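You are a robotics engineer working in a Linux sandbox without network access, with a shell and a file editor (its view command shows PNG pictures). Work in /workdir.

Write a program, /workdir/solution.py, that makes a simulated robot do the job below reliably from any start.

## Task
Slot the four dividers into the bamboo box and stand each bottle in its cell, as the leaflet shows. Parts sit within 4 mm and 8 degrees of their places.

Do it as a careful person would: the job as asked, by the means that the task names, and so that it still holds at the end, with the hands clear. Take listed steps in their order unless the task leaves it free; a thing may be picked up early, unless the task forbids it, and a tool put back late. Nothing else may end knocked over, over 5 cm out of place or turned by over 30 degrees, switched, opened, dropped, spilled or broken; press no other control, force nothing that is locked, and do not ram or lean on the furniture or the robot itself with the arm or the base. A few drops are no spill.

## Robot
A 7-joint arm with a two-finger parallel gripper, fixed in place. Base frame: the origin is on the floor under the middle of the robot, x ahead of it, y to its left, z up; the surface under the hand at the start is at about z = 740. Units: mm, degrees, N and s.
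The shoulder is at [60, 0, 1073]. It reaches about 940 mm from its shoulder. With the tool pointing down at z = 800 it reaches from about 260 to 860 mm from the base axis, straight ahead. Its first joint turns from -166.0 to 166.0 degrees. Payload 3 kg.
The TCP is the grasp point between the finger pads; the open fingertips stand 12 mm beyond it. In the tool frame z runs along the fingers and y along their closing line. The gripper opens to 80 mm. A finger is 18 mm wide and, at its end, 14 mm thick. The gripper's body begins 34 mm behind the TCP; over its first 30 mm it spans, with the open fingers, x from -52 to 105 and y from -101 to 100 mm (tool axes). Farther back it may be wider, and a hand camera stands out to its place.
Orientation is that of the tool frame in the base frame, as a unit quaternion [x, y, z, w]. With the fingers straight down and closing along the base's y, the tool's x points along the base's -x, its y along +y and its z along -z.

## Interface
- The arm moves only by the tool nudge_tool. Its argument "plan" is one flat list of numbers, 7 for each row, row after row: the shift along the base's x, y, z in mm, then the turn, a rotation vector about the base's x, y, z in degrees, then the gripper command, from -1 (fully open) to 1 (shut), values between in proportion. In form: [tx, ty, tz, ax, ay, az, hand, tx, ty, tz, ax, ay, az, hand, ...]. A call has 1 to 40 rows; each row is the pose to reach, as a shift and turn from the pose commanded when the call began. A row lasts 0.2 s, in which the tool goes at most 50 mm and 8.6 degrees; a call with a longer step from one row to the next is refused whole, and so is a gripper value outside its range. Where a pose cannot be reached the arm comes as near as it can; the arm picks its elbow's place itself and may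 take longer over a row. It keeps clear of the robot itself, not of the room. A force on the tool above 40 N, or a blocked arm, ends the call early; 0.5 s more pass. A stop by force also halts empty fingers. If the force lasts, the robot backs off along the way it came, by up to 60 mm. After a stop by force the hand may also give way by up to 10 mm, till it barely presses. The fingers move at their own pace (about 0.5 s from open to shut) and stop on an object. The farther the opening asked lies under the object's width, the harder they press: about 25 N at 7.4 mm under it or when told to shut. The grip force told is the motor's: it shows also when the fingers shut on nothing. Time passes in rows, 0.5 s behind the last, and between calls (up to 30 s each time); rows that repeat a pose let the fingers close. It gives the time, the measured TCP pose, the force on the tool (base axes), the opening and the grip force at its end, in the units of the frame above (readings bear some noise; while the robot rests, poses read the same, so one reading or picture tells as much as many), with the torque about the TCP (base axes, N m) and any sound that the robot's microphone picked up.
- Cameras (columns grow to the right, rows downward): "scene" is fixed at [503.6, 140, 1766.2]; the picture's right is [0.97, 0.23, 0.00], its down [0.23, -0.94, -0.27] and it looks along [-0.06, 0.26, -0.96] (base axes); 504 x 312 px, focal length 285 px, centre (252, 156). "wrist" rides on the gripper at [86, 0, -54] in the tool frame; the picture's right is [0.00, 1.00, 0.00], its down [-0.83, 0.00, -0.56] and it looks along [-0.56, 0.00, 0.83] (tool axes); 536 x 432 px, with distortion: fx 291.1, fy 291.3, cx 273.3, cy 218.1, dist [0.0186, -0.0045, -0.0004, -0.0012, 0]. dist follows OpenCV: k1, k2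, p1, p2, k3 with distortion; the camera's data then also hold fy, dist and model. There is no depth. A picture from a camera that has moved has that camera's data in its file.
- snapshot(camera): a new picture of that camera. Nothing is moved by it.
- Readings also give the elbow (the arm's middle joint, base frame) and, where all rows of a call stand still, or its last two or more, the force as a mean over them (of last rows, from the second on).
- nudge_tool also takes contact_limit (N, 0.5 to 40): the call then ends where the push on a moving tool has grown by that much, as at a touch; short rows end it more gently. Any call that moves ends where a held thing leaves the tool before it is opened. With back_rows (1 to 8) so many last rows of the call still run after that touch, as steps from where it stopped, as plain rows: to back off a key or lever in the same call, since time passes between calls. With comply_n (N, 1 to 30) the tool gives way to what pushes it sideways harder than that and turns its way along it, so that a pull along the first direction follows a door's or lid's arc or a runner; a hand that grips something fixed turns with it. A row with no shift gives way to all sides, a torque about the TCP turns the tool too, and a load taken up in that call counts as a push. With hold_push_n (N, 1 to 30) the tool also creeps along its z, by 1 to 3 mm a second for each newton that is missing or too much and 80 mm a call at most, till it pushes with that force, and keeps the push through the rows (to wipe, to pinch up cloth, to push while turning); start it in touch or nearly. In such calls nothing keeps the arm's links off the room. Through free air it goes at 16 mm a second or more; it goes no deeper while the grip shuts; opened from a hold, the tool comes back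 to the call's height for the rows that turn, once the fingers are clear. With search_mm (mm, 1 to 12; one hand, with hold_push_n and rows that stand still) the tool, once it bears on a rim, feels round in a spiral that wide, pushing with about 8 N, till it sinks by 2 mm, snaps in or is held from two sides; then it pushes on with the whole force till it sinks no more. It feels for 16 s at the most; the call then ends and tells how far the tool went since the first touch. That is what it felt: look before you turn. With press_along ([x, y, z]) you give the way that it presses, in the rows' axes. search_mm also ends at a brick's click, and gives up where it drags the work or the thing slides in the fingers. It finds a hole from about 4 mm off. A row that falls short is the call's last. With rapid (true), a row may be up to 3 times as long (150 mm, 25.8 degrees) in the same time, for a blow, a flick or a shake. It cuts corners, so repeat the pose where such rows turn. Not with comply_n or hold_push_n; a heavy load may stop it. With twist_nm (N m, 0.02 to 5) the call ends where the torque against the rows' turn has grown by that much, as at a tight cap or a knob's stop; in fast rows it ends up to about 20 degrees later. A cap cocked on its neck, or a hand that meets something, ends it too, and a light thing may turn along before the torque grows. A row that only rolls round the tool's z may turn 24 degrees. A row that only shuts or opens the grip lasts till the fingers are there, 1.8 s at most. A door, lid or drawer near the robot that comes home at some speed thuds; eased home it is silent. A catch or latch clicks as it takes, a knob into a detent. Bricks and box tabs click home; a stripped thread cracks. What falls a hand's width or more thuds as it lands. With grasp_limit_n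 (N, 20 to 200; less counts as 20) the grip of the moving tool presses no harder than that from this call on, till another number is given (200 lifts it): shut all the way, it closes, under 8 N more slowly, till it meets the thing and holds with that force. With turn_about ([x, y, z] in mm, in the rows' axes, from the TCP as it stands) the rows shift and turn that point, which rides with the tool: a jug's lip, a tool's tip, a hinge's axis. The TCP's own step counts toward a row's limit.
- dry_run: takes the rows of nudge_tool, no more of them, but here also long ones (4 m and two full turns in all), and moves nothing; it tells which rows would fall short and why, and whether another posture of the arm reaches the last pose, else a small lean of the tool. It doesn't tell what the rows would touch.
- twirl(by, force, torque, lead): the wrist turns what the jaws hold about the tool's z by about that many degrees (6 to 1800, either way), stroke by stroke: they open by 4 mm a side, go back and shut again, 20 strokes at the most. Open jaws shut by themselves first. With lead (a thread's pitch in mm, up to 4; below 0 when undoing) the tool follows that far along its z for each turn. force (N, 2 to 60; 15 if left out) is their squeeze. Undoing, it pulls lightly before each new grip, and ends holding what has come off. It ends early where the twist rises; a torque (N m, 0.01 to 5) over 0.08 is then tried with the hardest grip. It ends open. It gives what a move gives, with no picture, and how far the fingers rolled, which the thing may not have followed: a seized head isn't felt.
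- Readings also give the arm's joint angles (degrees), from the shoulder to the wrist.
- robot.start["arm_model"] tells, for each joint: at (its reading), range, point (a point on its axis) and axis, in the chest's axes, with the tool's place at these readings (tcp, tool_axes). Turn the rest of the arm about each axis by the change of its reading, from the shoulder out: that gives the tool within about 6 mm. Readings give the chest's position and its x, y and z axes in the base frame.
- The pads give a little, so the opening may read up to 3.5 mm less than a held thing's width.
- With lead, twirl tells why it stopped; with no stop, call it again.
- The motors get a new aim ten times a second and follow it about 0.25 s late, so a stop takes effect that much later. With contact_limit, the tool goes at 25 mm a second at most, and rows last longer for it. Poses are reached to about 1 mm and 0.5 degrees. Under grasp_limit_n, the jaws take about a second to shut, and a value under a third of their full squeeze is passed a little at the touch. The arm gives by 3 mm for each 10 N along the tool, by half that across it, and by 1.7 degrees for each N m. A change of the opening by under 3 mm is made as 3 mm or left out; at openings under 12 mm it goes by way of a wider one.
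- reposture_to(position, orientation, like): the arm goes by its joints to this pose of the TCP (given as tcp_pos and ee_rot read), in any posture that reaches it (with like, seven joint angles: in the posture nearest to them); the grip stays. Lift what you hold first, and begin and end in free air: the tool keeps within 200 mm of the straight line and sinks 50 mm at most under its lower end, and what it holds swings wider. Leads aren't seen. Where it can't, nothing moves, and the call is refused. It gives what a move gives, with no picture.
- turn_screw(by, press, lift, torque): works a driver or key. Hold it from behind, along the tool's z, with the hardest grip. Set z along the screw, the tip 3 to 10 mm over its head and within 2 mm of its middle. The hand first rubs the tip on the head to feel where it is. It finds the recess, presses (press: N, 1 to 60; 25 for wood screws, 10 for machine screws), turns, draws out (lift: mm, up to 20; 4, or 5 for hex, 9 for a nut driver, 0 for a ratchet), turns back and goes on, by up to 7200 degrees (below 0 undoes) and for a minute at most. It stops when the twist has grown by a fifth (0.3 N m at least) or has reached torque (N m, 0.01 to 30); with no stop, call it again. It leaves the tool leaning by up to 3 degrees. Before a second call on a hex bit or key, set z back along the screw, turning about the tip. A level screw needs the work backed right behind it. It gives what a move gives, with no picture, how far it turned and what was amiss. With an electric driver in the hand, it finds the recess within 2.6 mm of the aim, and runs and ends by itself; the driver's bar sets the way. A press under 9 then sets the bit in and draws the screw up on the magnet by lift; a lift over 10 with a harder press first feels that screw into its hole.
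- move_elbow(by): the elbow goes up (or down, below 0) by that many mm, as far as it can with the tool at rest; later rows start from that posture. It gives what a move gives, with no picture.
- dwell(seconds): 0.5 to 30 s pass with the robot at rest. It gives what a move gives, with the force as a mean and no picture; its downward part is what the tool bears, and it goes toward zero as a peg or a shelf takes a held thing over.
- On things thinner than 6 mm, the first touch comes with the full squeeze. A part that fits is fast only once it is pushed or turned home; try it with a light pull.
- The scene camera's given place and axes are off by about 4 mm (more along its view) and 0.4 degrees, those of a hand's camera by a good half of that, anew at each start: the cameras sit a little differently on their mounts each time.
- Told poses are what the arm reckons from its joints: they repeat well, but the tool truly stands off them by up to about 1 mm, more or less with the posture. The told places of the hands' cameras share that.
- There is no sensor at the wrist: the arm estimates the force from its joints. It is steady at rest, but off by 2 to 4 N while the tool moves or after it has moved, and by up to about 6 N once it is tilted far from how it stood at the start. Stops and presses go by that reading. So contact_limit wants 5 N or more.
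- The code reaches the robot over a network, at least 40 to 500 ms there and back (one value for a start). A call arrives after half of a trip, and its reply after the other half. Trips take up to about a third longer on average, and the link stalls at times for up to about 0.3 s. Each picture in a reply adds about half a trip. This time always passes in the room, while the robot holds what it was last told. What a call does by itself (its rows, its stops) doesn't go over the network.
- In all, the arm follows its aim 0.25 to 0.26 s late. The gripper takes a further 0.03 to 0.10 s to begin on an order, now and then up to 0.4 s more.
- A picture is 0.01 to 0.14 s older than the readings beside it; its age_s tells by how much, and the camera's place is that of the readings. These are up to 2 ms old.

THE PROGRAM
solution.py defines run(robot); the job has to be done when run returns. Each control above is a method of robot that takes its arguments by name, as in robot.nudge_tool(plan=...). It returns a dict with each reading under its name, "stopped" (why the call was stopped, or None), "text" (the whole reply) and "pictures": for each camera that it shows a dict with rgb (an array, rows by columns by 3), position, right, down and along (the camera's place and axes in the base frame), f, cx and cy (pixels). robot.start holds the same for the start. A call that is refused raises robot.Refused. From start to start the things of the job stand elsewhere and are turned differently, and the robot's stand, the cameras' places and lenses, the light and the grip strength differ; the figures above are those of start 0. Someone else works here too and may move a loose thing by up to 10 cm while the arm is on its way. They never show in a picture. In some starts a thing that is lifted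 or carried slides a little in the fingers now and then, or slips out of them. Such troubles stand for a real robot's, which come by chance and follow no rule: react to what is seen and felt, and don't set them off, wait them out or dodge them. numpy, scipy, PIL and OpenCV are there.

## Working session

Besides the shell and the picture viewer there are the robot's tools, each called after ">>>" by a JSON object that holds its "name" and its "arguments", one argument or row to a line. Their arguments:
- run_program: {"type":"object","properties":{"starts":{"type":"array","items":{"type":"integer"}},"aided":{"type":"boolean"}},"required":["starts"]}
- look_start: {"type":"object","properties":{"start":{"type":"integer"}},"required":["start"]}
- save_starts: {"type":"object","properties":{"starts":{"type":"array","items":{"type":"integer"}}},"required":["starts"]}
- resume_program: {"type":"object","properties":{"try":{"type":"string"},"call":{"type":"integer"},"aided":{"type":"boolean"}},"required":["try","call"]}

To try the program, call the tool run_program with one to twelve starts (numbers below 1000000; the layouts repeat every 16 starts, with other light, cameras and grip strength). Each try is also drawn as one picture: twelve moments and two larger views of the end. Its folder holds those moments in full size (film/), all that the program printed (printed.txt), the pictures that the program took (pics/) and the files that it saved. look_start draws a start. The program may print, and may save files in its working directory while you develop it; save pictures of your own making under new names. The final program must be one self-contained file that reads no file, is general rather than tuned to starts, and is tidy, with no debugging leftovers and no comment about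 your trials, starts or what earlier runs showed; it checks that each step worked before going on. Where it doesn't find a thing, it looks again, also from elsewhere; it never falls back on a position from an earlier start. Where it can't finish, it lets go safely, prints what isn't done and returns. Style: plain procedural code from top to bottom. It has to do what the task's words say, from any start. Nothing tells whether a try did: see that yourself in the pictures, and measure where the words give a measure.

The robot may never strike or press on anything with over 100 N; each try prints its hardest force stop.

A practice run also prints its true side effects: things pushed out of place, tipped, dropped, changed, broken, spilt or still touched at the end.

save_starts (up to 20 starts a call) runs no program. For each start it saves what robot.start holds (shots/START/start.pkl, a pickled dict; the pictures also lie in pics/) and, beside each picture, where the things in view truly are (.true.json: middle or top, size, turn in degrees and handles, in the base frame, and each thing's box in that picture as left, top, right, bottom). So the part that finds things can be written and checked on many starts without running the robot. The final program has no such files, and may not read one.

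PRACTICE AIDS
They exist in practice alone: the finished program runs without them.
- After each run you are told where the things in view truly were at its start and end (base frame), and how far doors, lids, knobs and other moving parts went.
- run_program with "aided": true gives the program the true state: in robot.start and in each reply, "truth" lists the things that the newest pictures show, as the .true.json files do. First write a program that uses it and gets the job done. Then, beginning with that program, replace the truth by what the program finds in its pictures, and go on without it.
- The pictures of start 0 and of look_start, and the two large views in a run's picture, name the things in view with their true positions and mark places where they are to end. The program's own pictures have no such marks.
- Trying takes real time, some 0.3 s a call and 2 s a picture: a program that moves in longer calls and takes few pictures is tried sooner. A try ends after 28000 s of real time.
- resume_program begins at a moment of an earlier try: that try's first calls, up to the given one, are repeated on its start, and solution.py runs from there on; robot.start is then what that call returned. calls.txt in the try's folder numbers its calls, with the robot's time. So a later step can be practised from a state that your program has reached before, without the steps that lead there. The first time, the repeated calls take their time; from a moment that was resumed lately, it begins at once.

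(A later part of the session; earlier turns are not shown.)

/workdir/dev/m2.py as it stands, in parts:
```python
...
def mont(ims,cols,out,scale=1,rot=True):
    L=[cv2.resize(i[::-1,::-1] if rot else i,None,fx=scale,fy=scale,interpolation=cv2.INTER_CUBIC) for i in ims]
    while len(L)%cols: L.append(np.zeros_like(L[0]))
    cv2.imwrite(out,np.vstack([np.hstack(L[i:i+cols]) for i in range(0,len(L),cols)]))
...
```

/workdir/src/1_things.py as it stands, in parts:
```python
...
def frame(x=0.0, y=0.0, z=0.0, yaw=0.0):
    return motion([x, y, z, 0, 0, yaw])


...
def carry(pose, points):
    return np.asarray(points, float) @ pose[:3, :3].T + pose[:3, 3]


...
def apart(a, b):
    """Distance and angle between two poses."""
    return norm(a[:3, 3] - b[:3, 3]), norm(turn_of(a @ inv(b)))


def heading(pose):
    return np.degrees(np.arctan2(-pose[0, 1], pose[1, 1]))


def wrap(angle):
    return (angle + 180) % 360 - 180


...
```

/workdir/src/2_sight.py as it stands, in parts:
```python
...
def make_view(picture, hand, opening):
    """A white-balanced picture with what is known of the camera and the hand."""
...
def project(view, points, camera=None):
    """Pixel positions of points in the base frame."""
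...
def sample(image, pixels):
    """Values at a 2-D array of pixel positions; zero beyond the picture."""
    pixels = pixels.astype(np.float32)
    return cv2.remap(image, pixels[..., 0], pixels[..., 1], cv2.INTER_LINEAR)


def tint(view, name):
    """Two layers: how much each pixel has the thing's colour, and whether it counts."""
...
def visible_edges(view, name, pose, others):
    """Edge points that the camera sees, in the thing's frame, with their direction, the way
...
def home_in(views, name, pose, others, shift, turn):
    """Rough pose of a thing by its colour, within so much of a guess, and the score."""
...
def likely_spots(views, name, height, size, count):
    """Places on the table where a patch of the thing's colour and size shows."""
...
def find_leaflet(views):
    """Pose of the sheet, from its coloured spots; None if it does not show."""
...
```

```bash
cd /workdir && cat src/2_sight.py
```

```text
# ---------------------------------------------------------------- pictures

def make_view(picture, hand, opening):
    """A white-balanced picture with what is known of the camera and the hand."""
    rgb = picture["rgb"].astype(np.float32)
    some = rgb[::4, ::4].reshape(-1, 3)
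    top = some.max(1)
    pale = some[(top - some.min(1) <= 0.3 * top) & (top < 253)]
    white = np.median(pale[pale.sum(1) >= np.percentile(pale.sum(1), 55)], axis=0)
    rgb /= np.maximum(white, 1)
    told = np.eye(4)
    axes = np.array([picture["right"], picture["down"], picture["along"]]).T
    told[:3, :3], told[:3, 3] = Rotation.from_matrix(axes).as_matrix(), picture["position"]
    return {"rgb": rgb, "hsv": cv2.cvtColor(cv2.GaussianBlur(rgb, (0, 0), 0.6), cv2.COLOR_RGB2HSV),
            "told": told, "camera": told, "hand": hand, "opening": opening, "tints": {},
            "focal": np.array([picture["f"], picture.get("fy", picture["f"])]),
            "centre": np.array([picture["cx"], picture["cy"]]),
            "dist": picture.get("dist", np.zeros(5))}


def project(view, points, camera=None):
    """Pixel positions of points in the base frame."""
    p = carry(inv(view["camera"] if camera is None else camera), points)
    depth = np.maximum(p[..., 2], 1e-3)
    x, y = np.clip(p[..., 0] / depth, -3, 3), np.clip(p[..., 1] / depth, -3, 3)
    k1, k2, p1, p2, k3 = view["dist"]
    r2 = x * x + y * y
    gain = 1 + r2 * (k1 + np.minimum(r2, 2) * (k2 + r2 * k3))
    return view["centre"] + view["focal"] * np.stack(
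        [x * gain + 2 * p1 * x * y + p2 * (r2 + 2 * x * x),
         y * gain + 2 * p2 * x * y + p1 * (r2 + 2 * y * y)], -1)


def sample(image, pixels):
    """Values at a 2-D array of pixel positions; zero beyond the picture."""
    pixels = pixels.astype(np.float32)
    return cv2.remap(image, pixels[..., 0], pixels[..., 1], cv2.INTER_LINEAR)


def tint(view, name):
    """Two layers: how much each pixel has the thing's colour, and whether it counts."""
    colour = COLOURS[name]
    if colour not in view["tints"]:
        hue, spread, sat0, sat1, val0, val1 = colour
        h, s, v = cv2.split(view["hsv"])
        like = np.exp(-(wrap(h - hue) / spread) ** 4)
        for margin in (s - sat0, sat1 - s, v - val0, val1 - v):
            like *= np.clip(0.5 + margin / 0.1, 0, 1)
        counts = np.ones_like(like)
        for b in finger_blocks(view["opening"]):
            corners = project(view, carry(view["hand"], surface_points([b], 100)))
            cv2.fillConvexPoly(counts, cv2.convexHull(corners.astype(np.int32)), 0)
        view["tints"][colour] = np.dstack([like * counts, counts])
    return view["tints"][colour]


def hidden(eye, points, pose, blocks, grow):
    """Which points have one of the blocks, grown by so much, between them and the eye."""
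    back = inv(pose)
    start = carry(back, eye)
    rays = (carry(back, points) - start)[:, None]
    rays = np.where(np.abs(rays) < 1e-9, 1e-9, rays)
    half = blocks[:, 3:6] + np.reshape(grow, (-1, 1))
    a, b = (blocks[:, :3] - half - start) / rays, (blocks[:, :3] + half - start) / rays
    enter, leave = np.minimum(a, b).max(2), np.maximum(a, b).min(2)
    return ((enter < leave) & (enter < 1) & (leave > 0)).any(1)


def visible_edges(view, name, pose, others):
    """Edge points that the camera sees, in the thing's frame, with their direction, the way
    out of the thing, and whether its colour ends there."""
    edges, blocks = EDGES[name], SHAPES[name]
    eye = view["camera"][:3, 3]
    n1, n2, radius = edges[:, 6:9], edges[:, 9:12], edges[:, 12:13]
    to_eye = carry(inv(pose), eye) - edges[:, :3]
    a, b = (to_eye * n1).sum(1, keepdims=True), (to_eye * n2).sum(1, keepdims=True)
    far = np.hypot(a, b) + 1e-9
    rim = ((a > radius) != (b > radius))[:, 0]
    crease = ((a > 0) & (b > 0) & (radius == 0))[:, 0]
    outward = (np.abs(b) * n1 + np.abs(a) * n2 + radius * (a * n1 + b * n2) / far) / far
    outward /= norm(outward, axis=1, keepdims=True) + 1e-9
    local = edges[:, :3] + radius * outward
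    points = carry(pose, local)
    pixels = project(view, points)
    keep = (rim | crease) & (pixels > 5).all(1) & (pixels < np.array(view["rgb"].shape[1::-1]) - 6).all(1)
    covers = [(pose, blocks, -0.1 - 0.32 * blocks[:, 6]),
              (view["hand"], finger_blocks(view["opening"]), 0.5)]
    covers += [(at, SHAPES[other], 0.8) for other, at in others.items()]
    for at, cover, grow in covers:
        keep[keep] = ~hidden(eye, points[keep], at, cover, grow)
    beyond = 3 * carry(pose, local + 3 * outward)[keep] - 2 * eye
    outline = rim[keep] & (edges[keep, 13] == 0) & ~hidden(eye, beyond, pose, blocks, -0.32 * blocks[:, 6])
    return local[keep], edges[keep, 3:6], outward[keep], outline


# ---------------------------------------------------------------- finding things

def outline_scores(views, name, pose, others, shifts):
    """For each shift of the pose: its colour just inside the outline less that outside."""
    sums = np.zeros((2, len(shifts), 2))
    for view in views:
        local, _, outward, outline = visible_edges(view, name, pose, others)
        if outline.sum() < 8:
            continue
        stride = 1 + outline.sum() // 60
        local, outward = local[outline][::stride], outward[outline][::stride]
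        for side, depth in ((0, -2.5), (0, -7), (1, 4)):
            points = carry(pose, local + depth * outward)
            sums[side] += sample(tint(view, name), project(view, points + shifts[:, None])).sum(1)
    inside, outside = sums[..., 0] / (sums[..., 1] + [[10], [5]])
    return inside - outside


def best_pose(score, pose, shift, turn, steps):
    """Try a grid of level shifts and turns of the pose; gives the best pose and its score."""
    line = np.linspace(-shift, shift, steps[0])
    shifts = np.array([(x, y, 0) for x in line for y in line])
    best = (pose, -1.0)
    for yaw in np.linspace(-turn, turn, steps[1]):
        trial = turned(pose, [0, 0, yaw])
        scores = score(trial, shifts)
        if scores.max() > best[1]:
            best = (shifted(trial, *shifts[scores.argmax()]), scores.max())
    return best


def home_in(views, name, pose, others, shift, turn):
    """Rough pose of a thing by its colour, within so much of a guess, and the score."""
    def score(trial, shifts):
        return outline_scores(views, name, trial, others, shifts)

    step = 15 if name in BOTTLES else 9
    pose, _ = best_pose(score, pose, shift, turn, (11, 2 * int(turn / step) + 1))
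    pose, _ = best_pose(score, pose, max(shift / 3, 4), step, (7, 5))
    return best_pose(score, pose, 2.5, step / 3, (5, 5))


def likely_spots(views, name, height, size, count):
    """Places on the table where a patch of the thing's colour and size shows."""
    xs, ys = np.meshgrid(np.arange(-500, 1000, 5.0), np.arange(-900, 1000, 5.0))
    points = np.dstack([xs, ys, np.full_like(xs, TABLE + height)])
    total = sum(sample(tint(view, name), project(view, points)) for view in views)
    share = total[..., 0] / np.maximum(total[..., 1], 1)
    peaks = gaussian_filter(share, size / 20) - 0.8 * gaussian_filter(share, size / 7)
    peaks[np.hypot(xs - SHOULDER[0], ys - SHOULDER[1]) > 980] = 0
    spots = []
    while len(spots) < count and peaks.max() > 0.04:
        k = np.unravel_index(peaks.argmax(), peaks.shape)
        spots.append(frame(xs[k], ys[k], TABLE))
        peaks[np.hypot(xs - xs[k], ys - ys[k]) < 0.7 * size] = 0
    return spots


def find_leaflet(views):
    """Pose of the sheet, from its coloured spots; None if it does not show."""
    middle = frame(-100, -22, 0) @ SHEET

    def score(trial, shifts):
        sums = np.zeros((len(shifts), 2))
        for view, (name, x, z) in itertools.product(views, SHEET_SPOTS):
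            points = carry(trial @ middle, [(x - 3, 0, z), (x + 3, 0, z)]) + shifts[:, None]
            sums += sample(tint(view, name), project(view, points)).sum(1)
        return sums[:, 0] / (sums[:, 1] + 20)

    found = []
    for spot in likely_spots(views, "perfume", 55, 30, 6):
        pose, _ = best_pose(score, spot, 50, 180, (15, 25))
        pose, _ = best_pose(score, pose, 12, 12, (9, 9))
        found.append(best_pose(score, pose, 4, 3, (5, 7)))
    pose, value = max(found, key=lambda f: f[1], default=(None, 0))
    return pose @ middle if value > 0.3 else None


def match_edges(view, name, pose, others, reach):
    """Pair the model's edge points with the picture's edges within reach (pixels)."""
    local, direction, outward, outline = visible_edges(view, name, pose, others)
    if len(local) == 0:
        return local, np.zeros((0, 2)), np.zeros((0, 2)), np.zeros(0)
    pixels = project(view, carry(pose, local))
    along = project(view, carry(pose, local + direction)) - pixels
    along /= norm(along, axis=1, keepdims=True) + 1e-9
    normal = along[:, ::-1] * [1, -1]
    out = project(view, carry(pose, local + outward)) - pixels
    normal[(normal * out).sum(1) < 0] *= -1
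    steps = np.arange(-reach - 2.5, reach + 2.6, 0.5)
    lines = pixels[:, None] + steps[:, None] * normal[:, None]
    lines = np.clip(lines, 1.5, np.array(view["rgb"].shape[1::-1]) - 2.5)
    profile = sum(sample(view["rgb"], lines + k * along[:, None]) for k in (-1.2, 0, 1.2)) / 3
    slope = norm(gaussian_filter1d(profile, 1.5, axis=1, order=1), axis=2)
    slope /= 0.15 + gaussian_filter1d(profile.mean(2), 3, axis=1)
    like = sample(tint(view, name), lines)[..., 0]
    ending = np.clip(np.roll(like, 5, 1) - np.roll(like, -5, 1), 0, 1)
    merit = slope * np.exp(-0.5 * (steps / reach) ** 2) * np.where(outline[:, None], 0.25 + ending, 1)
    merit *= (slope >= np.roll(slope, 1, 1)) & (slope >= np.roll(slope, -1, 1)) & (np.abs(steps) <= reach)
    row, k = np.arange(len(local)), np.clip(merit.argmax(1), 1, len(steps) - 2)
    before, peak, after = (slope[row, k + d] for d in (-1, 0, 1))
    offset = steps[k] + np.clip(0.25 * (before - after) / np.minimum(before - 2 * peak + after, -1e-9), -1, 1)
    weight = np.clip((peak - 0.008) / 0.035, 0, 1) * (merit[row, k] > 0)
    return local, pixels + offset[:, None] * normal, normal, weight


def fit(views, name, pose, others, leeway, reaches=(6, 4, 2.5, 2), mount_leeway=None):
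    """Fit the thing's edges to the pictures. leeway says how far the pose may be off in each
    of its own six directions; with mount_leeway the camera's mount is fitted as well.
    Gives the pose, the share and number of edge points that agree, and the mount's change."""
    spread = np.array([*leeway, *(mount_leeway or ())], float)
    cameras = [view["camera"] for view in views]
    x = np.zeros(len(spread))

    def unpack(x):
        return pose @ motion(x[:6]), motion(x[6:]) if mount_leeway else np.eye(4)

    def errors(x):
        at, mount = unpack(x)
        return np.concatenate([((project(view, carry(at, local), camera @ mount) - found) * normal).sum(1)
                               for view, camera, (local, found, normal, _) in zip(views, cameras, matches)])

    for reach in reaches:
        at, mount = unpack(x)
        matches = [match_edges({**view, "camera": camera @ mount}, name, at, others, reach)
                   for view, camera in zip(views, cameras)]
        strength = np.concatenate([m[3] for m in matches])
        error = errors(x)
        slopes = np.array([errors(x + 1e-3 * e) - error for e in np.eye(len(x))]).T / 1e-3
        step = np.zeros(len(x))
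        for scale in (0.6, 0.4, 0.25, 0.25):
            weight = strength / (1 + ((error + slopes @ step) / (scale * reach)) ** 2) ** 2
            step = -np.linalg.solve(slopes.T @ (slopes * weight[:, None]) + np.diag(spread ** -2),
                                    slopes.T @ (weight * error) + x / spread ** 2)
        x = x + step
    agree = (np.abs(errors(x)) < 1.1) & (strength > 0.3)
    at, mount = unpack(x)
    return at, agree.sum() / max(len(agree), 1), agree.sum(), mount
```

```bash
cd /workdir && cat dev/base.py dev/surv.py dev/m2.py; cat shots/0/pics/*scene*.true.json | head -c 3500
```

```text
import numpy as np, cv2, pickle
from scipy.spatial.transform import Rotation as Rot
CAM_T = np.array([86.,0,-54]); 
CAM_R = np.array([[0,1,0],[-0.8272,0,-0.5619],[-0.5619,0,0.8272]]).T
class St: pass
S = St()
def pose():
    return np.array(S.last['tcp_pos'],float), Rot.from_quat(S.last['ee_rot'])
def down(yaw):
    return Rot.from_euler('z',yaw,degrees=True)*Rot.from_quat([0,1,0,0])
def move(p,R=None,grip=None,step=45,astep=8,hold=1,**kw):
    p0,R0=pose()
    if R is None: R=R0
    if grip is not None: S.grip=grip
    d=np.array(p,float)-p0; rv=(R*R0.inv()).as_rotvec(degrees=True)
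    n=int(max(1,np.ceil(np.linalg.norm(d)/step),np.ceil(np.linalg.norm(rv)/astep)))
    rows=[[*(d*k/n),*(rv*k/n),S.grip] for k in range(1,n+1)]
    rows+= [rows[-1]]*hold
    S.last=S.robot.nudge_tool(plan=[float(v) for r in rows for v in r],**kw)
    return S.last
def look_pose(target,dist,az,el):
    a=np.radians(az); e=np.radians(el)
    along=np.array([np.cos(a)*np.cos(e),np.sin(a)*np.cos(e),-np.sin(e)])
    right=np.array([-np.sin(a),np.cos(a),0]); dn=np.cross(along,right)
    Rt=Rot.from_matrix(np.array([right,dn,along]).T@CAM_R.T)
    c=np.array(target)-dist*along
    return c-Rt.apply(CAM_T),Rt
LOG=[]
def snap(tag,cam='wrist'):
    r=S.robot.snapshot(camera=cam)
    LOG.append((tag,r))
    return r
import pickle
def run(robot):
    S.robot=robot; S.last=robot.start; S.grip=-1
    sc=robot.start['pictures']['scene']; aim=sc['position']+sc['along']*(740-sc['position'][2])/sc['along'][2]
    az0=np.degrees(np.arctan2(aim[1],aim[0]-60))
    for d in (-32,0,32):
        a=np.radians(az0+d)
        move([60+400*np.cos(a),400*np.sin(a),1130],down(az0+d)*Rot.from_euler('y',6,degrees=True)); snap('survey')
    th=robot.start['truth']
    b=[t for t in th if 'box' in t['name']][0]; c=np.array(b['centre']); az=np.degrees(np.arctan2(c[1],c[0]-60))
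    move([c[0]-40,c[1]-40,950],down(az))
    for roll,el,d in ((-70,56,250),(20,72,240),(100,56,220),(180,56,260)):
        p,R=look_pose(c,d,az+roll,el); move(p,R); snap('box')
    c=np.mean([t['centre'] for t in th if 'divider' in t['name']],0); az=np.degrees(np.arctan2(c[1],c[0]-60))
    move(pose()[0],down(az+20))
    for roll in (-10,55):
        p,R=look_pose(c,260,az+roll,56); move(p,R); snap('rack')
    pickle.dump((robot.start,LOG),open('log.pkl','wb'))
import sys,cv2,numpy as np
def mont(ims,cols,out,scale=1,rot=True):
    L=[cv2.resize(i[::-1,::-1] if rot else i,None,fx=scale,fy=scale,interpolation=cv2.INTER_CUBIC) for i in ims]
    while len(L)%cols: L.append(np.zeros_like(L[0]))
    cv2.imwrite(out,np.vstack([np.hstack(L[i:i+cols]) for i in range(0,len(L),cols)]))
if __name__=='__main__':
    d=sys.argv[1]; mont([cv2.imread(f'{d}/pics/{int(n):03d}_wrist.png') for n in sys.argv[5:]],int(sys.argv[2]),sys.argv[4],float(sys.argv[3]))
{"time_s": 0.0, "things": [{"name": "bamboo box", "centre": [356.0, 438.0, 759.0], "size": [211.0, 113.0, 38.0], "yaw": -39.0, "tilt": 0, "foot_top_z": [740.0, 778.0], "box": [250, 153, 261, 167]}, {"name": "long divider", "centre": [290.0, 700.0, 771.0], "size": [198.0, 5.0, 46.0], "yaw": -45.0, "tilt": 0, "foot_top_z": [748.0, 794.0], "box": [219, 56, 235, 80]}, {"name": "short divider", "centre": [262.0, 672.0, 771.0], "size": [100.0, 5.0, 46.0], "yaw": -45.0, "tilt": 0, "foot_top_z": [748.0, 794.0], "box": [216, 70, 225, 84]}, {"name": "short divider", "centre": [233.0, 643.0, 771.0], "size": [100.0, 5.0, 46.0], "yaw": -45.0, "tilt": 0, "foot_top_z": [748.0, 794.0], "box": [207, 75, 218, 93]}, {"name": "short divider", "centre": [205.0, 615.0, 771.0], "size": [100.0, 5.0, 46.0], "yaw": -45.0, "tilt": 0, "foot_top_z": [748.0, 794.0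], "box": [199, 80, 213, 104]}, {"name": "perfume bottle", "centre": [507.0, 611.0, 784.0], "size": [47.0, 47.0, 88.0], "yaw": -62.0, "tilt": 0, "foot_top_z": [740.0, 828.0], "box": [274, 101, 290, 120]}, {"name": "cleanser bottle", "centre": [536.0, 439.0, 789.0], "size": [47.0, 47.0, 98.0], "yaw": 85.0, "tilt": 0, "foot_top_z": [740.0, 838.0], "box": [272, 144, 289, 164]}, {"name": "foundation bottle", "centre": [800.0, 297.0, 788.0], "size": [47.0, 31.0, 96.0], "yaw": 88.0, "tilt": 0, "foot_top_z": [740.0, 836.0], "box": [339, 203, 356, 219]}, {"name": "sunscreen bottle", "centre": [609.0, 370.0, 785.0], "size": [47.0, 31.0, 90.0], "yaw": 18.0, "tilt": 0, "foot_top_z": [740.0, 830.0], "box": [288, 171, 304, 184]}, {"name": "cologne bottle", "centre": [573.0, 183.0, 779.0], "size": [47.0, 31.0, 78.0], "yaw": -44.0, "tilt": 0, "foot_top_z": [740.0, 818.0], "box": [267, 220, 282, 236]}, {"name": "hair oil bottle", "centre": [610.0, 492.0, 782.0], "size": [47.0, 31.0, 84.0], "yaw": 50.0, "tilt": 0, "foot_top_z": [740.0, 824.0], "box": [295, 138, 311, 154]}, {"name": "nail polish bottle", "centre": [707.0, 440.0, 780.0], "size": [31.0, 31.0, 80.0], "yaw": 155.0, "tilt": 0, "foot_top_z": [740.0, 820.0], "box": [319, 160, 333, 173]}, {"name": "nail polish bottle", "centre": [344.0, 300.0, 780.0], "size": [31.0, 31.0, 80.0], "yaw": -128.0, "tilt": 0, "foot_top_z": [740.0, 820.0], "box": [213, 173, 225, 186]}]}
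```

```bash
cd /workdir && ls runs/007_start3 runs/007_start3/pics | head -40; python3 dev/m2.py runs/007_start3 3 1 dev/a.png 1 2 3 4 5 6 7 8 9
```

```text
runs/007_start3:
calls.txt
film
film.png
log.pkl
pics
printed.txt
solution.py

runs/007_start3/pics:
000_scene.json
000_scene.png
000_wrist.json
000_wrist.png
002_wrist.json
002_wrist.png
004_wrist.json
004_wrist.png
007_wrist.json
007_wrist.png
011_wrist.json
011_wrist.png
013_wrist.json
013_wrist.png
016_wrist.json
016_wrist.png
018_wrist.json
018_wrist.png
022_wrist.json
022_wrist.png
025_wrist.json
025_wrist.png[ WARN:0@0.007] global loadsave.cpp:275 findDecoder imread_('runs/007_start3/pics/001_wrist.png'): can't open/read file: check file path/integrity
[ WARN:0@0.015] global loadsave.cpp:275 findDecoder imread_('runs/007_start3/pics/003_wrist.png'): can't open/read file: check file path/integrity
[ WARN:0@0.022] global loadsave.cpp:275 findDecoder imread_('runs/007_start3/pics/005_wrist.png'): can't open/read file: check file path/integrity
[ WARN:0@0.022] global loadsave.cpp:275 findDecoder imread_('runs/007_start3/pics/006_wrist.png'): can't open/read file: check file path/integrity
[ WARN:0@0.030] global loadsave.cpp:275 findDecoder imread_('runs/007_start3/pics/008_wrist.png'): can't open/read file: check file path/integrity
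[ WARN:0@0.030] global loadsave.cpp:275 findDecoder imread_('runs/007_start3/pics/009_wrist.png'): can't open/read file: check file path/integrity
Traceback (most recent call last):
  File "/workdir/dev/m2.py", line 7, in <module>
    d=sys.argv[1]; mont([cv2.imread(f'{d}/pics/{int(n):03d}_wrist.png') for n in sys.argv[5:]],int(sys.argv[2]),sys.argv[4],float(sys.argv[3]))
                   ~~~~^^^^^^^^^^^^^^^^^^^^^^^^^^^^^^^^^^^^^^^^^^^^^^^^^^^^^^^^^^^^^^^^^^^^^^^^^^^^^^^^^^^^^^^^^^^^^^^^^^^^^^^^^^^^^^^^^^^^^^^^
  File "/workdir/dev/m2.py", line 3, in mont
    L=[cv2.resize(i[::-1,::-1] if rot else i,None,fx=scale,fy=scale,interpolation=cv2.INTER_CUBIC) for i in ims]
                  ~^^^^^^^^^^^
TypeError: 'NoneType' object is not subscriptable
```

View /workdir/dev/a.png

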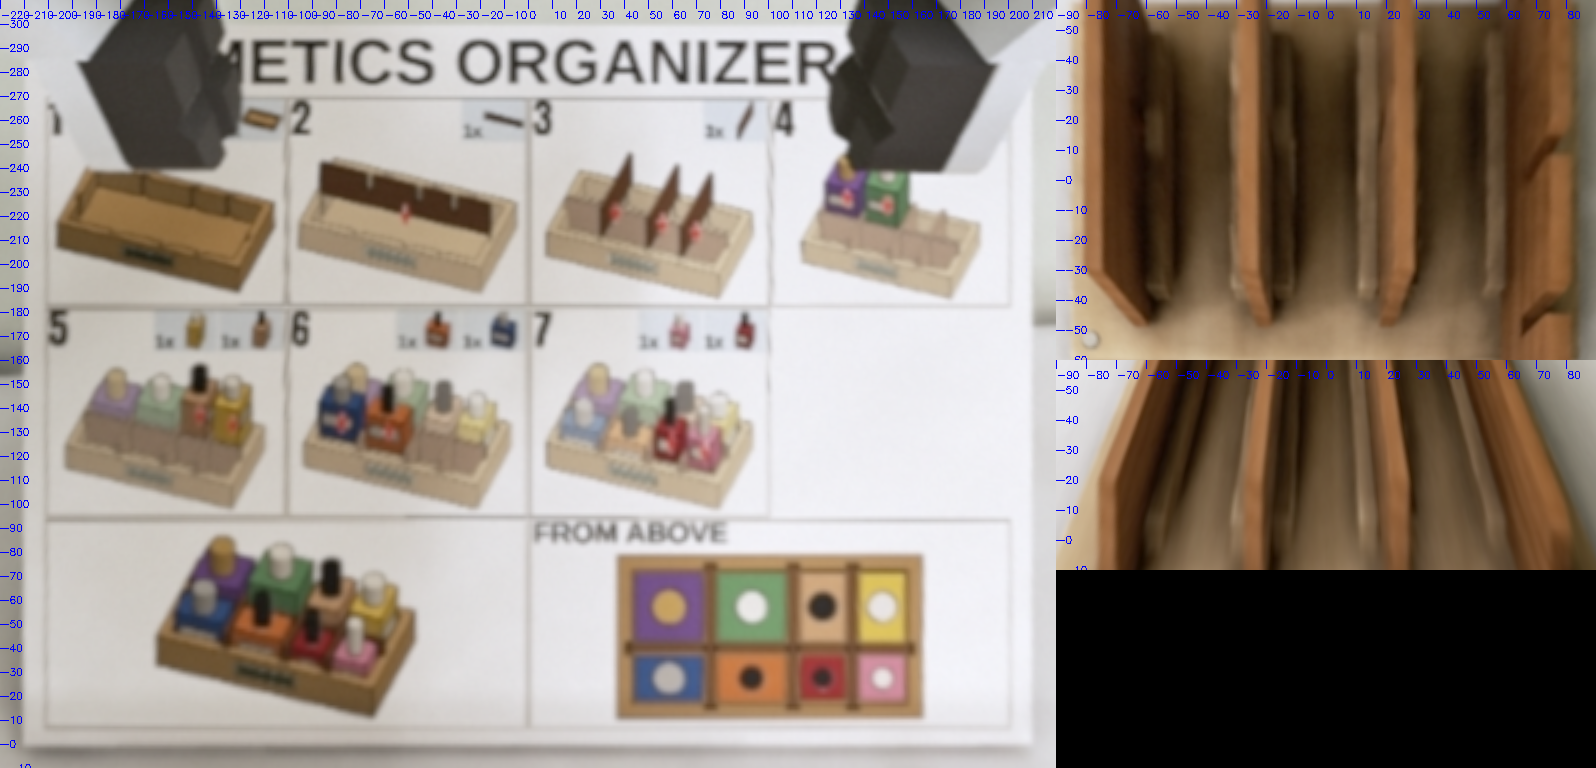

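```bash
cd /workdir && cat > dev/lib.py <<'EOF'
import sys,pickle,time,glob,numpy as np,cv2
sys.path.insert(0,'/workdir/dev')
from m2 import mont
import types
def load(files=None):
    m=types.ModuleType('sol')
    src=''.join(open(f).read() for f in (files or sorted(glob.glob('/workdir/src/[0-9]_*.py'))))
    open('/tmp/sol_cat.py','w').write(src)
    exec(compile(src,'/tmp/sol_cat.py','exec'),m.__dict__)
    return m
NAMES=['box','long divider','short divider 1','short divider 2','short divider 3','perfume','cleanser','foundation','sunscreen','cologne','hair oil','red polish','pink polish']
def hand_of(m,r):
    T=np.eye(4); T[:3,:3]=m.Rotation.from_quat(r['ee_rot']).as_matrix(); T[:3,3]=r['tcp_pos']; return T
def truth_of(m,th):
    th=[t for t in th if 'leaf' not in t['name'] and 'sheet' not in t['name']]
    return {n:m.frame(t['centre'][0],t['centre'][1],t['foot_top_z'][0],t['yaw']) for n,t in zip(NAMES,th)} if len(th)==13 else None
def draw(m,view,things,scale=2,img=None,others=True):
    im=np.clip(view['rgb']*200,0,255).astype(np.uint8)[...,::-1]
    im=cv2.resize(im,None,fx=scale,fy=scale,interpolation=cv2.INTER_CUBIC)
    for n,p in things.items():
        if n not in m.EDGES: continue
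        oth={k:v for k,v in things.items() if k!=n and k!='full rack'} if others else {}
        l,_,_,o=m.visible_edges(view,n,p,oth)
        if len(l)==0: continue
        px=(m.project(view,m.carry(p,l))+0.5)*scale-0.5
        for q,oo in zip(px,o): cv2.circle(im,(int(round(q[0])),int(round(q[1]))),0 if scale<3 else 1,(0,255,0) if oo else (255,0,255),-1)
    return im
EOF
python3 - <<'EOF'
import sys; sys.path.insert(0,'/workdir/dev')
from lib import *
st,L=pickle.load(open('/workdir/runs/007_start3/log.pkl','rb'))
print([ (t,list(r.keys())) for t,r in L][:2]); print([t['name'] for t in st['truth']])
mont([r['pictures']['wrist']['rgb'][...,::-1] for t,r in L],3,'/workdir/dev/a.png')
EOF
```

```text
[('survey', ['stopped', 'text', 'taken', 'truth', 'pictures']), ('survey', ['stopped', 'text', 'taken', 'truth', 'pictures'])]
['bamboo box', 'long divider', 'short divider', 'short divider', 'short divider', 'perfume bottle', 'cleanser bottle', 'foundation bottle', 'sunscreen bottle', 'cologne bottle', 'hair oil bottle', 'nail polish bottle', 'nail polish bottle']
```

View /workdir/dev/a.png

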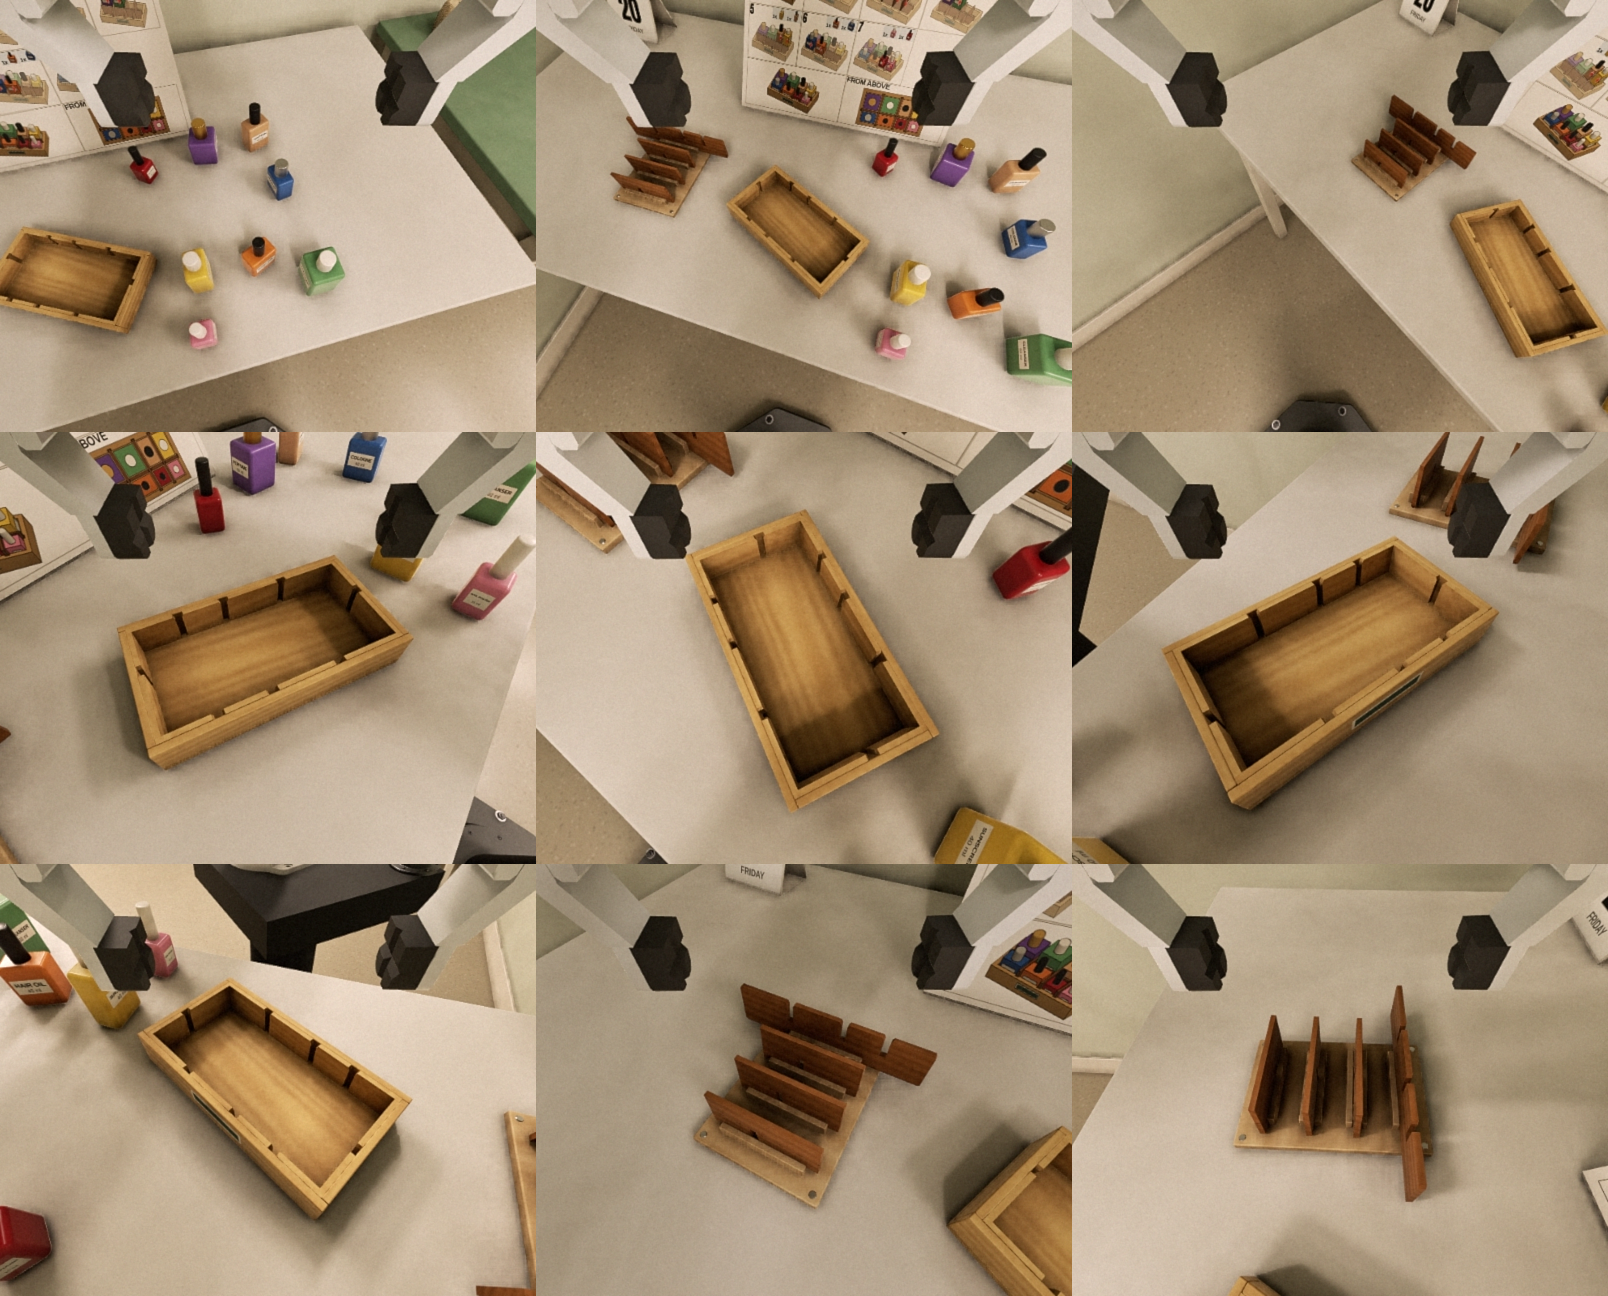

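```bash
cd /workdir && cat >> dev/lib.py <<'EOF'
def told_of(m,p):
    T=np.eye(4); T[:3,:3]=m.Rotation.from_matrix(np.array([p['right'],p['down'],p['along']]).T).as_matrix(); T[:3,3]=p['position']; return T
def log_views(m,n):
    st,L=pickle.load(open(f'/workdir/runs/007_start{n}/log.pkl','rb'))
    M=np.linalg.inv(hand_of(m,st))@told_of(m,st['pictures']['wrist'])
    V={}
    for t,r in L:
        p=r['pictures']['wrist']
        V.setdefault(t,[]).append(m.make_view(p,told_of(m,p)@np.linalg.inv(M),80))
    return V,truth_of(m,st['truth']),st
STARTS=[1,3,4,5,7,9,10,11,13,14]
EOF
cat > dev/t1.py <<'EOF'
from lib import *
m=load()
for n in [int(a) for a in sys.argv[1:]] or STARTS:
    V,T,st=log_views(m,n); vs=V['survey']
    T['full rack']=T['long divider']@np.linalg.inv(m.RACK_SLOTS['long divider'])
    print('start',n)
    for name in ['box','full rack']+list(m.BOTTLES):
        t0=time.time()
        h,size,turn=(20,120,90) if name=='box' else (35,90,180) if name=='full rack' else (m.BOTTLES[name][2]-15,35,90)
        res=[]
        for sp in m.likely_spots(vs,name,h,size,4):
            p,s=m.home_in(vs,name,sp,{},25 if name not in m.BOTTLES else 15,turn)
            p2,share,cnt,_=m.fit(vs,name,p,{},(5,5,2,.3,.3,5))
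            res.append((s,share,cnt,m.norm(p2[:2,3]-T[name][:2,3]),m.wrap(m.heading(p2)-m.heading(T[name]))))
        res.sort(reverse=True)
        print(f'  {name:12s}',' | '.join('s%.2f a%.2f n%d d%.0f y%.0f'%r for r in res[:3]),'%.1fs'%(time.time()-t0))
    t0=time.time(); l=m.find_leaflet(vs)
    print('  leaflet',None if l is None else (np.round(m.carry(l,[0,0,0])),round(m.heading(l))), '%.1fs'%(time.time()-t0))
EOF
cd dev && python3 t1.py 1 3 4
```

```text
start 1
  box          s0.82 a0.88 n2451 d4 y0 | s0.48 a0.66 n1854 d5 y0 | s0.22 a0.31 n622 d288 y10 2.4s
  full rack    s0.62 a0.66 n1211 d5 y-0 | s0.26 a0.42 n669 d50 y-136 | s0.26 a0.49 n1004 d37 y-180 2.7s
  perfume      s0.68 a0.93 n140 d4 y90 | s0.68 a0.93 n140 d4 y91 | s0.68 a0.93 n140 d4 y91 0.3s
  cleanser     s0.76 a0.86 n144 d4 y-90 | s0.13 a0.05 n3 d518 y-58 | s0.12 a0.06 n4 d507 y-117 0.3s
  foundation   s0.75 a0.85 n123 d4 y-3 | s0.47 a0.85 n123 d4 y-4 | s0.28 a0.55 n104 d438 y33 0.5s
  sunscreen    s0.68 a0.89 n116 d3 y1 | s0.68 a0.89 n116 d3 y1 | s0.35 a0.51 n68 d11 y87 0.5s
  cologne      s0.81 a0.83 n126 d3 y-178 | s0.80 a0.84 n128 d3 y179 | s0.37 a0.49 n79 d10 y-86 0.5s
  hair oil     s0.47 a0.70 n60 d3 y-6 | s0.40 a0.52 n67 d721 y-84 | s0.38 a0.38 n48 d835 y-95 0.4s
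  red polish   s0.64 a0.72 n77 d3 y167 | s0.61 a0.70 n75 d2 y77 | s0.16 a0.43 n63 d355 y46 0.4s
  pink polish  s0.70 a0.85 n33 d3 y92 | s0.46 a0.58 n21 d5 y50 | s0.36 a0.60 n21 d6 y122 0.3s
  leaflet (array([606., 670., 746.]), -37) 1.8s
start 3
  box          s0.89 a0.72 n1947 d2 y-180 | s0.55 a0.57 n1498 d29 y-180 | s0.25 a0.32 n624 d266 y-63 2.4s
  full rack    s0.69 a0.66 n1204 d3 y-0 | s0.40 a0.45 n917 d38 y180 | s0.25 a0.44 n602 d54 y-135 2.7s
  perfume      s0.74 a0.89 n137 d6 y180 | s0.73 a0.89 n137 d6 y180 | s0.72 a0.89 n137 d6 y90 0.3s
  cleanser     s0.60 a0.66 n96 d7 y90 | s0.60 a0.66 n97 d7 y-180 | s0.59 a0.66 n96 d7 y-180 0.4s
  foundation   s0.73 a0.87 n122 d6 y-179 | s0.37 a0.46 n66 d15 y-117 | s0.20 a0.60 n44 d344 y-91 0.4s
  sunscreen    s0.62 a0.93 n130 d4 y-1 | s0.07 a0.32 n55 d389 y-39 | s0.05 a0.67 n44 d343 y3 0.4s
  cologne      s0.67 a0.83 n100 d7 y178 | s0.67 a0.82 n99 d7 y178 | s0.44 a0.62 n74 d4 y91 0.4s
  hair oil     s0.60 a0.50 n65 d9 y7 | s0.41 a0.57 n74 d525 y-53 | s0.36 a0.33 n37 d506 y19 0.4s
  red polish   s0.60 a0.88 n94 d3 y-96 | s0.59 a0.79 n84 d4 y-67 | s0.16 a0.54 n29 d275 y37 0.3s
  pink polish  s0.67 a0.82 n90 d4 y-176 | s0.67 a0.79 n87 d4 y-176 | s0.06 a0.49 n26 d574 y55 0.3s
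  leaflet None 1.7s
start 4
  box          s0.49 a0.58 n1509 d14 y1 | s0.47 a0.54 n1293 d25 y1 | s0.20 a0.28 n557 d258 y127 2.2s
  full rack    s0.59 a0.59 n1115 d3 y0 | s0.59 a0.59 n1120 d3 y0 | s0.22 a0.35 n560 d52 y-136 2.7s
  perfume      s0.66 a0.91 n139 d1 y-88 | s0.66 a0.91 n138 d1 y-88 | s0.65 a0.89 n135 d1 y-87 0.3s
  cleanser     s0.64 a0.70 n121 d1 y88 | s0.11 a0.21 n17 d446 y116 | s0.07 a0.07 n3 d482 y111 0.3s
  foundation   s0.82 a0.71 n51 d4 y177 | s0.42 a0.70 n51 d173 y-99 | s0.41 a0.53 n38 d26 y171 0.3s
  sunscreen    s0.68 a0.74 n156 d1 y-2 | s0.68 a0.77 n164 d1 y-1 | s0.16 a0.53 n35 d425 y13 0.4s
  cologne      s0.65 a0.73 n88 d1 y-175 | s0.65 a0.73 n88 d1 y-175 | s0.49 a0.74 n90 d1 y-172 0.4s
  hair oil     s0.42 a0.38 n50 d698 y-30 | s0.38 a0.36 n38 d555 y168 | s0.31 a0.40 n51 d667 y-150 0.4s
  red polish   s0.44 a0.57 n45 d3 y28 | s0.42 a0.65 n54 d2 y-47 | s0.14 a0.47 n44 d320 y-80 0.3s
  pink polish  s0.75 a0.82 n59 d1 y179 | s0.58 a0.83 n59 d1 y175 | s0.14 a0.38 n20 d454 y-23 0.3s
  leaflet (array([560., 635., 746.]), -42) 1.7s
```

```bash
cd /workdir/dev && cat > t2.py <<'EOF'
from lib import *
m=load()
from collections import defaultdict
S=defaultdict(list)
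for n in STARTS:
    V,T,st=log_views(m,n)
    for name in NAMES:
        px=[]
        for v in sum(V.values(),[]):
            l,_,o,ol=m.visible_edges(v,name,T[name],{k:p for k,p in T.items() if k!=name})
            if ol.sum()<8: continue
            p=m.project(v,m.carry(T[name],l[ol]-6*o[ol]))
            px.append(m.sample(v['hsv'],p[None])[0])
        px=np.vstack(px); px[:,0]=m.wrap(px[:,0]-m.COLOURS[name][0])+m.COLOURS[name][0]
        S[name].append(np.percentile(px,[25,50,75],axis=0).T)
for name in NAMES:
    if name[-1] in '23': continue
    a=np.array(S[name]); print(name,m.COLOURS[name])
    print('   h',' '.join('%.0f/%.0f/%.0f'%tuple(x) for x in a[:,0]))
    print('   s',' '.join('%.0f/%.0f/%.0f'%tuple(x*100) for x in a[:,1]))
    print('   v',' '.join('%.0f/%.0f/%.0f'%tuple(x*100) for x in a[:,2]))
EOF
python3 t2.py
```

```text
box (36, 8, 0.3, 0.9, 0.15, 2)
   h 35/37/40 34/36/38 34/36/38 35/37/38 35/37/39 34/35/36 34/36/38 35/37/39 34/36/37 35/37/38
   s 43/48/53 48/52/56 44/48/52 46/50/53 43/47/50 49/52/56 46/49/53 44/48/51 47/50/55 47/51/54
   v 67/86/98 57/72/88 63/77/90 70/83/89 66/80/100 61/78/86 72/86/94 70/85/93 60/78/92 70/81/91
long divider (24, 8, 0.55, 1.1, 0.06, 0.72)
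   h 25/25/26 25/26/27 24/25/26 25/26/26 25/26/27 23/25/26 24/25/26 25/26/27 24/25/27 25/26/27
   s 66/75/82 60/75/82 55/68/75 58/68/77 56/72/79 68/79/85 60/74/82 55/67/74 64/76/83 63/72/79
   v 29/38/46 34/42/52 37/45/54 37/47/56 33/41/53 27/34/42 30/39/49 38/47/55 31/37/46 32/39/44
short divider 1 (24, 8, 0.55, 1.1, 0.06, 0.72)
   h 25/26/27 26/26/28 25/25/26 25/26/26 25/26/28 22/25/26 25/25/26 25/26/27 24/25/27 25/26/27
   s 68/78/84 62/80/86 63/68/78 65/70/78 59/74/83 69/79/87 66/78/83 65/75/79 66/79/86 62/72/82
   v 31/35/42 33/40/49 36/42/54 36/47/54 29/33/43 25/32/41 30/40/48 27/40/47 27/32/37 32/38/50
perfume (277, 22, 0.22, 1.1, 0.1, 2)
   h 270/272/274 274/277/286 270/272/279 271/273/276 268/269/275 270/273/278 275/276/281 271/274/283 267/268/277 272/276/283
   s 35/42/47 38/43/47 30/40/45 27/42/47 31/47/50 45/49/54 18/33/45 31/38/46 35/50/52 30/41/45
   v 42/54/69 43/50/61 44/57/73 46/53/69 37/49/69 28/42/61 41/51/67 48/69/87 40/55/66 58/74/91
cleanser (116, 30, 0.15, 0.75, 0.15, 2)
   h 103/112/118 89/102/108 105/110/118 105/113/119 110/119/122 108/115/124 98/105/111 99/104/110 108/117/123 107/114/119
   s 18/28/33 16/23/38 21/27/31 14/26/32 31/33/34 25/29/35 30/33/36 27/32/36 28/32/34 28/32/35
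   v 49/63/80 49/65/89 47/59/80 52/74/88 41/53/67 46/68/86 44/54/64 45/54/68 38/50/66 44/55/69
foundation (28, 7, 0.22, 0.62, 0.35, 2)
   h 27/30/32 27/29/32 26/28/29 28/30/32 27/29/31 26/27/29 27/30/33 29/30/31 26/28/29 27/29/31
   s 27/34/41 35/45/49 38/41/47 27/40/46 34/40/44 39/42/48 18/36/44 29/39/48 38/41/44 37/44/48
   v 58/86/97 64/76/94 62/68/80 72/82/92 66/74/95 60/77/90 74/93/100 67/79/85 69/86/97 61/70/80
sunscreen (47, 7, 0.42, 1.1, 0.35, 2)
   h 42/44/46 41/43/47 43/44/47 42/46/48 45/47/49 41/44/47 41/42/45 43/49/51 43/43/46 42/45/48
   s 45/66/70 50/57/74 38/61/69 49/61/69 35/60/71 47/63/71 63/69/73 36/53/61 51/65/71 50/59/69
   v 71/85/97 61/78/94 68/82/91 73/93/102 85/92/98 76/92/107 63/81/93 85/96/107 70/80/93 70/88/100
cologne (220, 15, 0.28, 1.1, 0.1, 2)
   h 220/221/222 218/219/221 220/221/224 219/220/222 219/221/222 220/221/223 220/221/225 220/221/223 220/221/222 219/221/223
   s 40/56/62 35/51/57 37/51/57 28/57/61 30/59/66 40/55/64 13/49/57 17/49/55 42/61/66 34/48/61
   v 44/56/67 41/52/69 42/51/68 44/57/65 52/62/74 31/41/61 53/64/72 46/60/70 40/49/64 51/59/68
hair oil (24, 6, 0.56, 1.1, 0.35, 2)
   h 23/24/25 24/26/29 21/23/26 23/24/26 23/24/25 22/23/24 22/23/24 23/25/26 23/24/24 23/23/25
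   s 53/66/73 50/61/73 50/59/65 48/70/74 47/66/78 67/74/79 55/67/73 53/67/75 55/71/79 65/73/76
   v 69/78/82 65/85/94 72/81/97 65/73/87 50/64/80 59/71/84 69/75/87 67/80/85 47/59/84 64/77/89
red polish (-1, 10, 0.55, 1.1, 0.12, 2)
   h -3/-1/8 1/3/6 -4/-3/3 -2/-1/3 -3/-1/13 -4/-2/3 -1/2/5 -2/0/2 -4/-3/-2 -2/1/5
   s 51/73/82 65/77/82 49/63/70 43/65/75 45/73/79 61/78/83 61/75/80 64/78/82 61/75/81 54/71/79
   v 42/54/66 39/46/63 37/61/79 47/58/71 38/50/67 42/52/65 39/53/66 38/53/70 49/60/68 51/62/76
pink polish (-20, 19, 0.14, 0.56, 0.35, 2)
   h -24/-19/-15 -19/-12/3 -18/-16/-13 -28/-22/-13 -21/-18/-14 -20/-14/-7 -24/-18/-7 -20/-9/-3 -19/-16/-13 -19/-14/-11
   s 23/33/38 24/32/41 19/28/36 15/24/32 27/37/42 19/31/36 26/32/37 27/34/42 30/37/42 25/35/41
   v 72/83/96 68/77/96 78/83/96 85/92/103 53/72/89 110/114/124 72/84/98 74/84/94 57/76/96 75/85/91
```

```bash
cd /workdir/dev && cat > t3.py <<'EOF'
from lib import *
m=load()
LT={1:(663,747,-36),3:(550,713,-44),4:(621,712,-42),5:(541,783,-42),7:(512,810,-57),9:(699,769,-37),10:(589,698,-48),11:(798,246,-80),12:(623,647,-50),13:(435,805,-52),14:(681,710,-44),15:(624,678,-41)}
for n in STARTS:
    V,T,st=log_views(m,n); views=V['survey']
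    L=m.frame(*LT[n][:2],740,LT[n][2])@m.frame(0,-96.5,0)@m.SHEET
    vals=[]
    for name,x,z in m.SHEET_SPOTS:
        s=sum(m.sample(m.tint(v,name),m.project(v,m.carry(L,[(x-3,0,z),(x+3,0,z)]))[None]).sum(1) for v in views)[0]
        vals.append(s)
    vals=np.array(vals)
    l=m.find_leaflet(views)
    print(n,'%.2f'%(vals[:,0].sum()/(vals[:,1].sum()+20)),' '.join('%.0f/%.0f'%tuple(v) for v in vals), None if l is None else np.round(m.apart(l,L)))
    p=m.carry(L,[58,0,57]); print('   ',[int(m.norm(s[:2,3]-p[:2])) for s in m.likely_spots(views,'perfume',55,30,6)])
EOF
python3 t3.py
```

```text
1 0.54 1/4 3/4 5/6 5/5 6/6 6/6 4/5 4/4 1/6 0/4 6/6 6/6 3/6 3/6 3/6 2/6 0/2 1/2 1/2 2/2 1/2 2/2 0/0 0/0 1/4 [1. 1.]
    [408, 378, 412, 392, 15, 189]
3 0.35 1/2 0/2 2/2 1/2 2/2 0/0 1/2 0/1 0/4 0/2 2/2 2/2 0/4 2/3 0/3 1/2 0/4 3/6 1/4 6/6 1/2 4/4 0/0 0/0 1/2 None
    [204, 192, 206, 174, 217, 203]
4 0.39 0/4 3/4 2/4 4/4 2/2 2/2 1/2 2/2 0/6 0/6 4/4 4/4 1/2 1/2 2/2 0/2 0/2 3/4 1/2 2/4 0/4 3/4 0/0 0/0 0/4 [7. 0.]
    [256, 231, 258, 277, 13, 181]
5 0.32 0/6 3/6 1/6 4/6 3/5 4/4 1/4 3/4 0/6 0/6 4/6 2/6 6/6 0/6 3/5 0/4 0/2 2/2 1/2 2/2 0/2 0/2 0/0 0/0 0/2 [9. 1.]
    [352, 353, 379, 346, 9, 180]
7 0.42 2/5 4/4 3/4 4/4 1/2 2/2 1/2 1/2 2/6 1/6 5/5 4/4 2/3 0/3 2/2 0/2 0/2 2/3 1/2 4/4 0/4 0/4 0/0 0/0 0/2 [9. 0.]
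    [316, 310, 309, 338, 311, 13]
9 0.60 3/4 1/4 6/6 6/6 6/6 5/5 4/4 3/4 1/6 2/4 6/6 6/6 3/6 5/6 2/6 3/4 0/2 0/2 1/2 2/2 2/2 2/2 0/0 0/0 2/4 [5. 0.]
    [415, 415, 392, 21, 183, 13]
10 0.42 0/6 4/6 1/4 4/4 4/4 4/4 2/2 2/2 1/6 0/6 6/6 5/5 3/4 0/4 2/4 0/2 0/2 2/2 1/2 2/2 0/2 3/4 0/0 0/0 0/4 [7. 0.]
    [214, 218, 227, 179, 13, 18]
11 0.44 2/6 1/6 4/4 3/4 3/4 4/4 4/4 4/4 0/6 0/6 6/6 5/5 0/4 3/4 0/4 2/4 0/2 2/4 0/2 3/4 1/4 3/4 0/2 0/2 2/4 [3. 0.]
    [406, 406, 376, 377, 188, 14]
13 0.41 4/4 0/4 2/2 1/2 2/2 1/2 1/2 1/2 0/4 2/4 4/4 2/2 0/4 2/2 0/4 2/2 0/4 2/4 2/4 4/4 2/2 1/2 0/1 0/2 1/2 [5. 1.]
    [305, 306, 285, 263, 187, 12]
14 0.39 1/4 2/4 4/4 4/4 2/2 2/2 2/2 2/2 1/6 1/5 2/4 2/4 0/2 0/2 1/2 1/2 0/2 2/4 1/2 2/3 1/3 3/4 0/0 0/0 2/4 [10.  0.]
    [364, 344, 353, 17, 16, 184]
```

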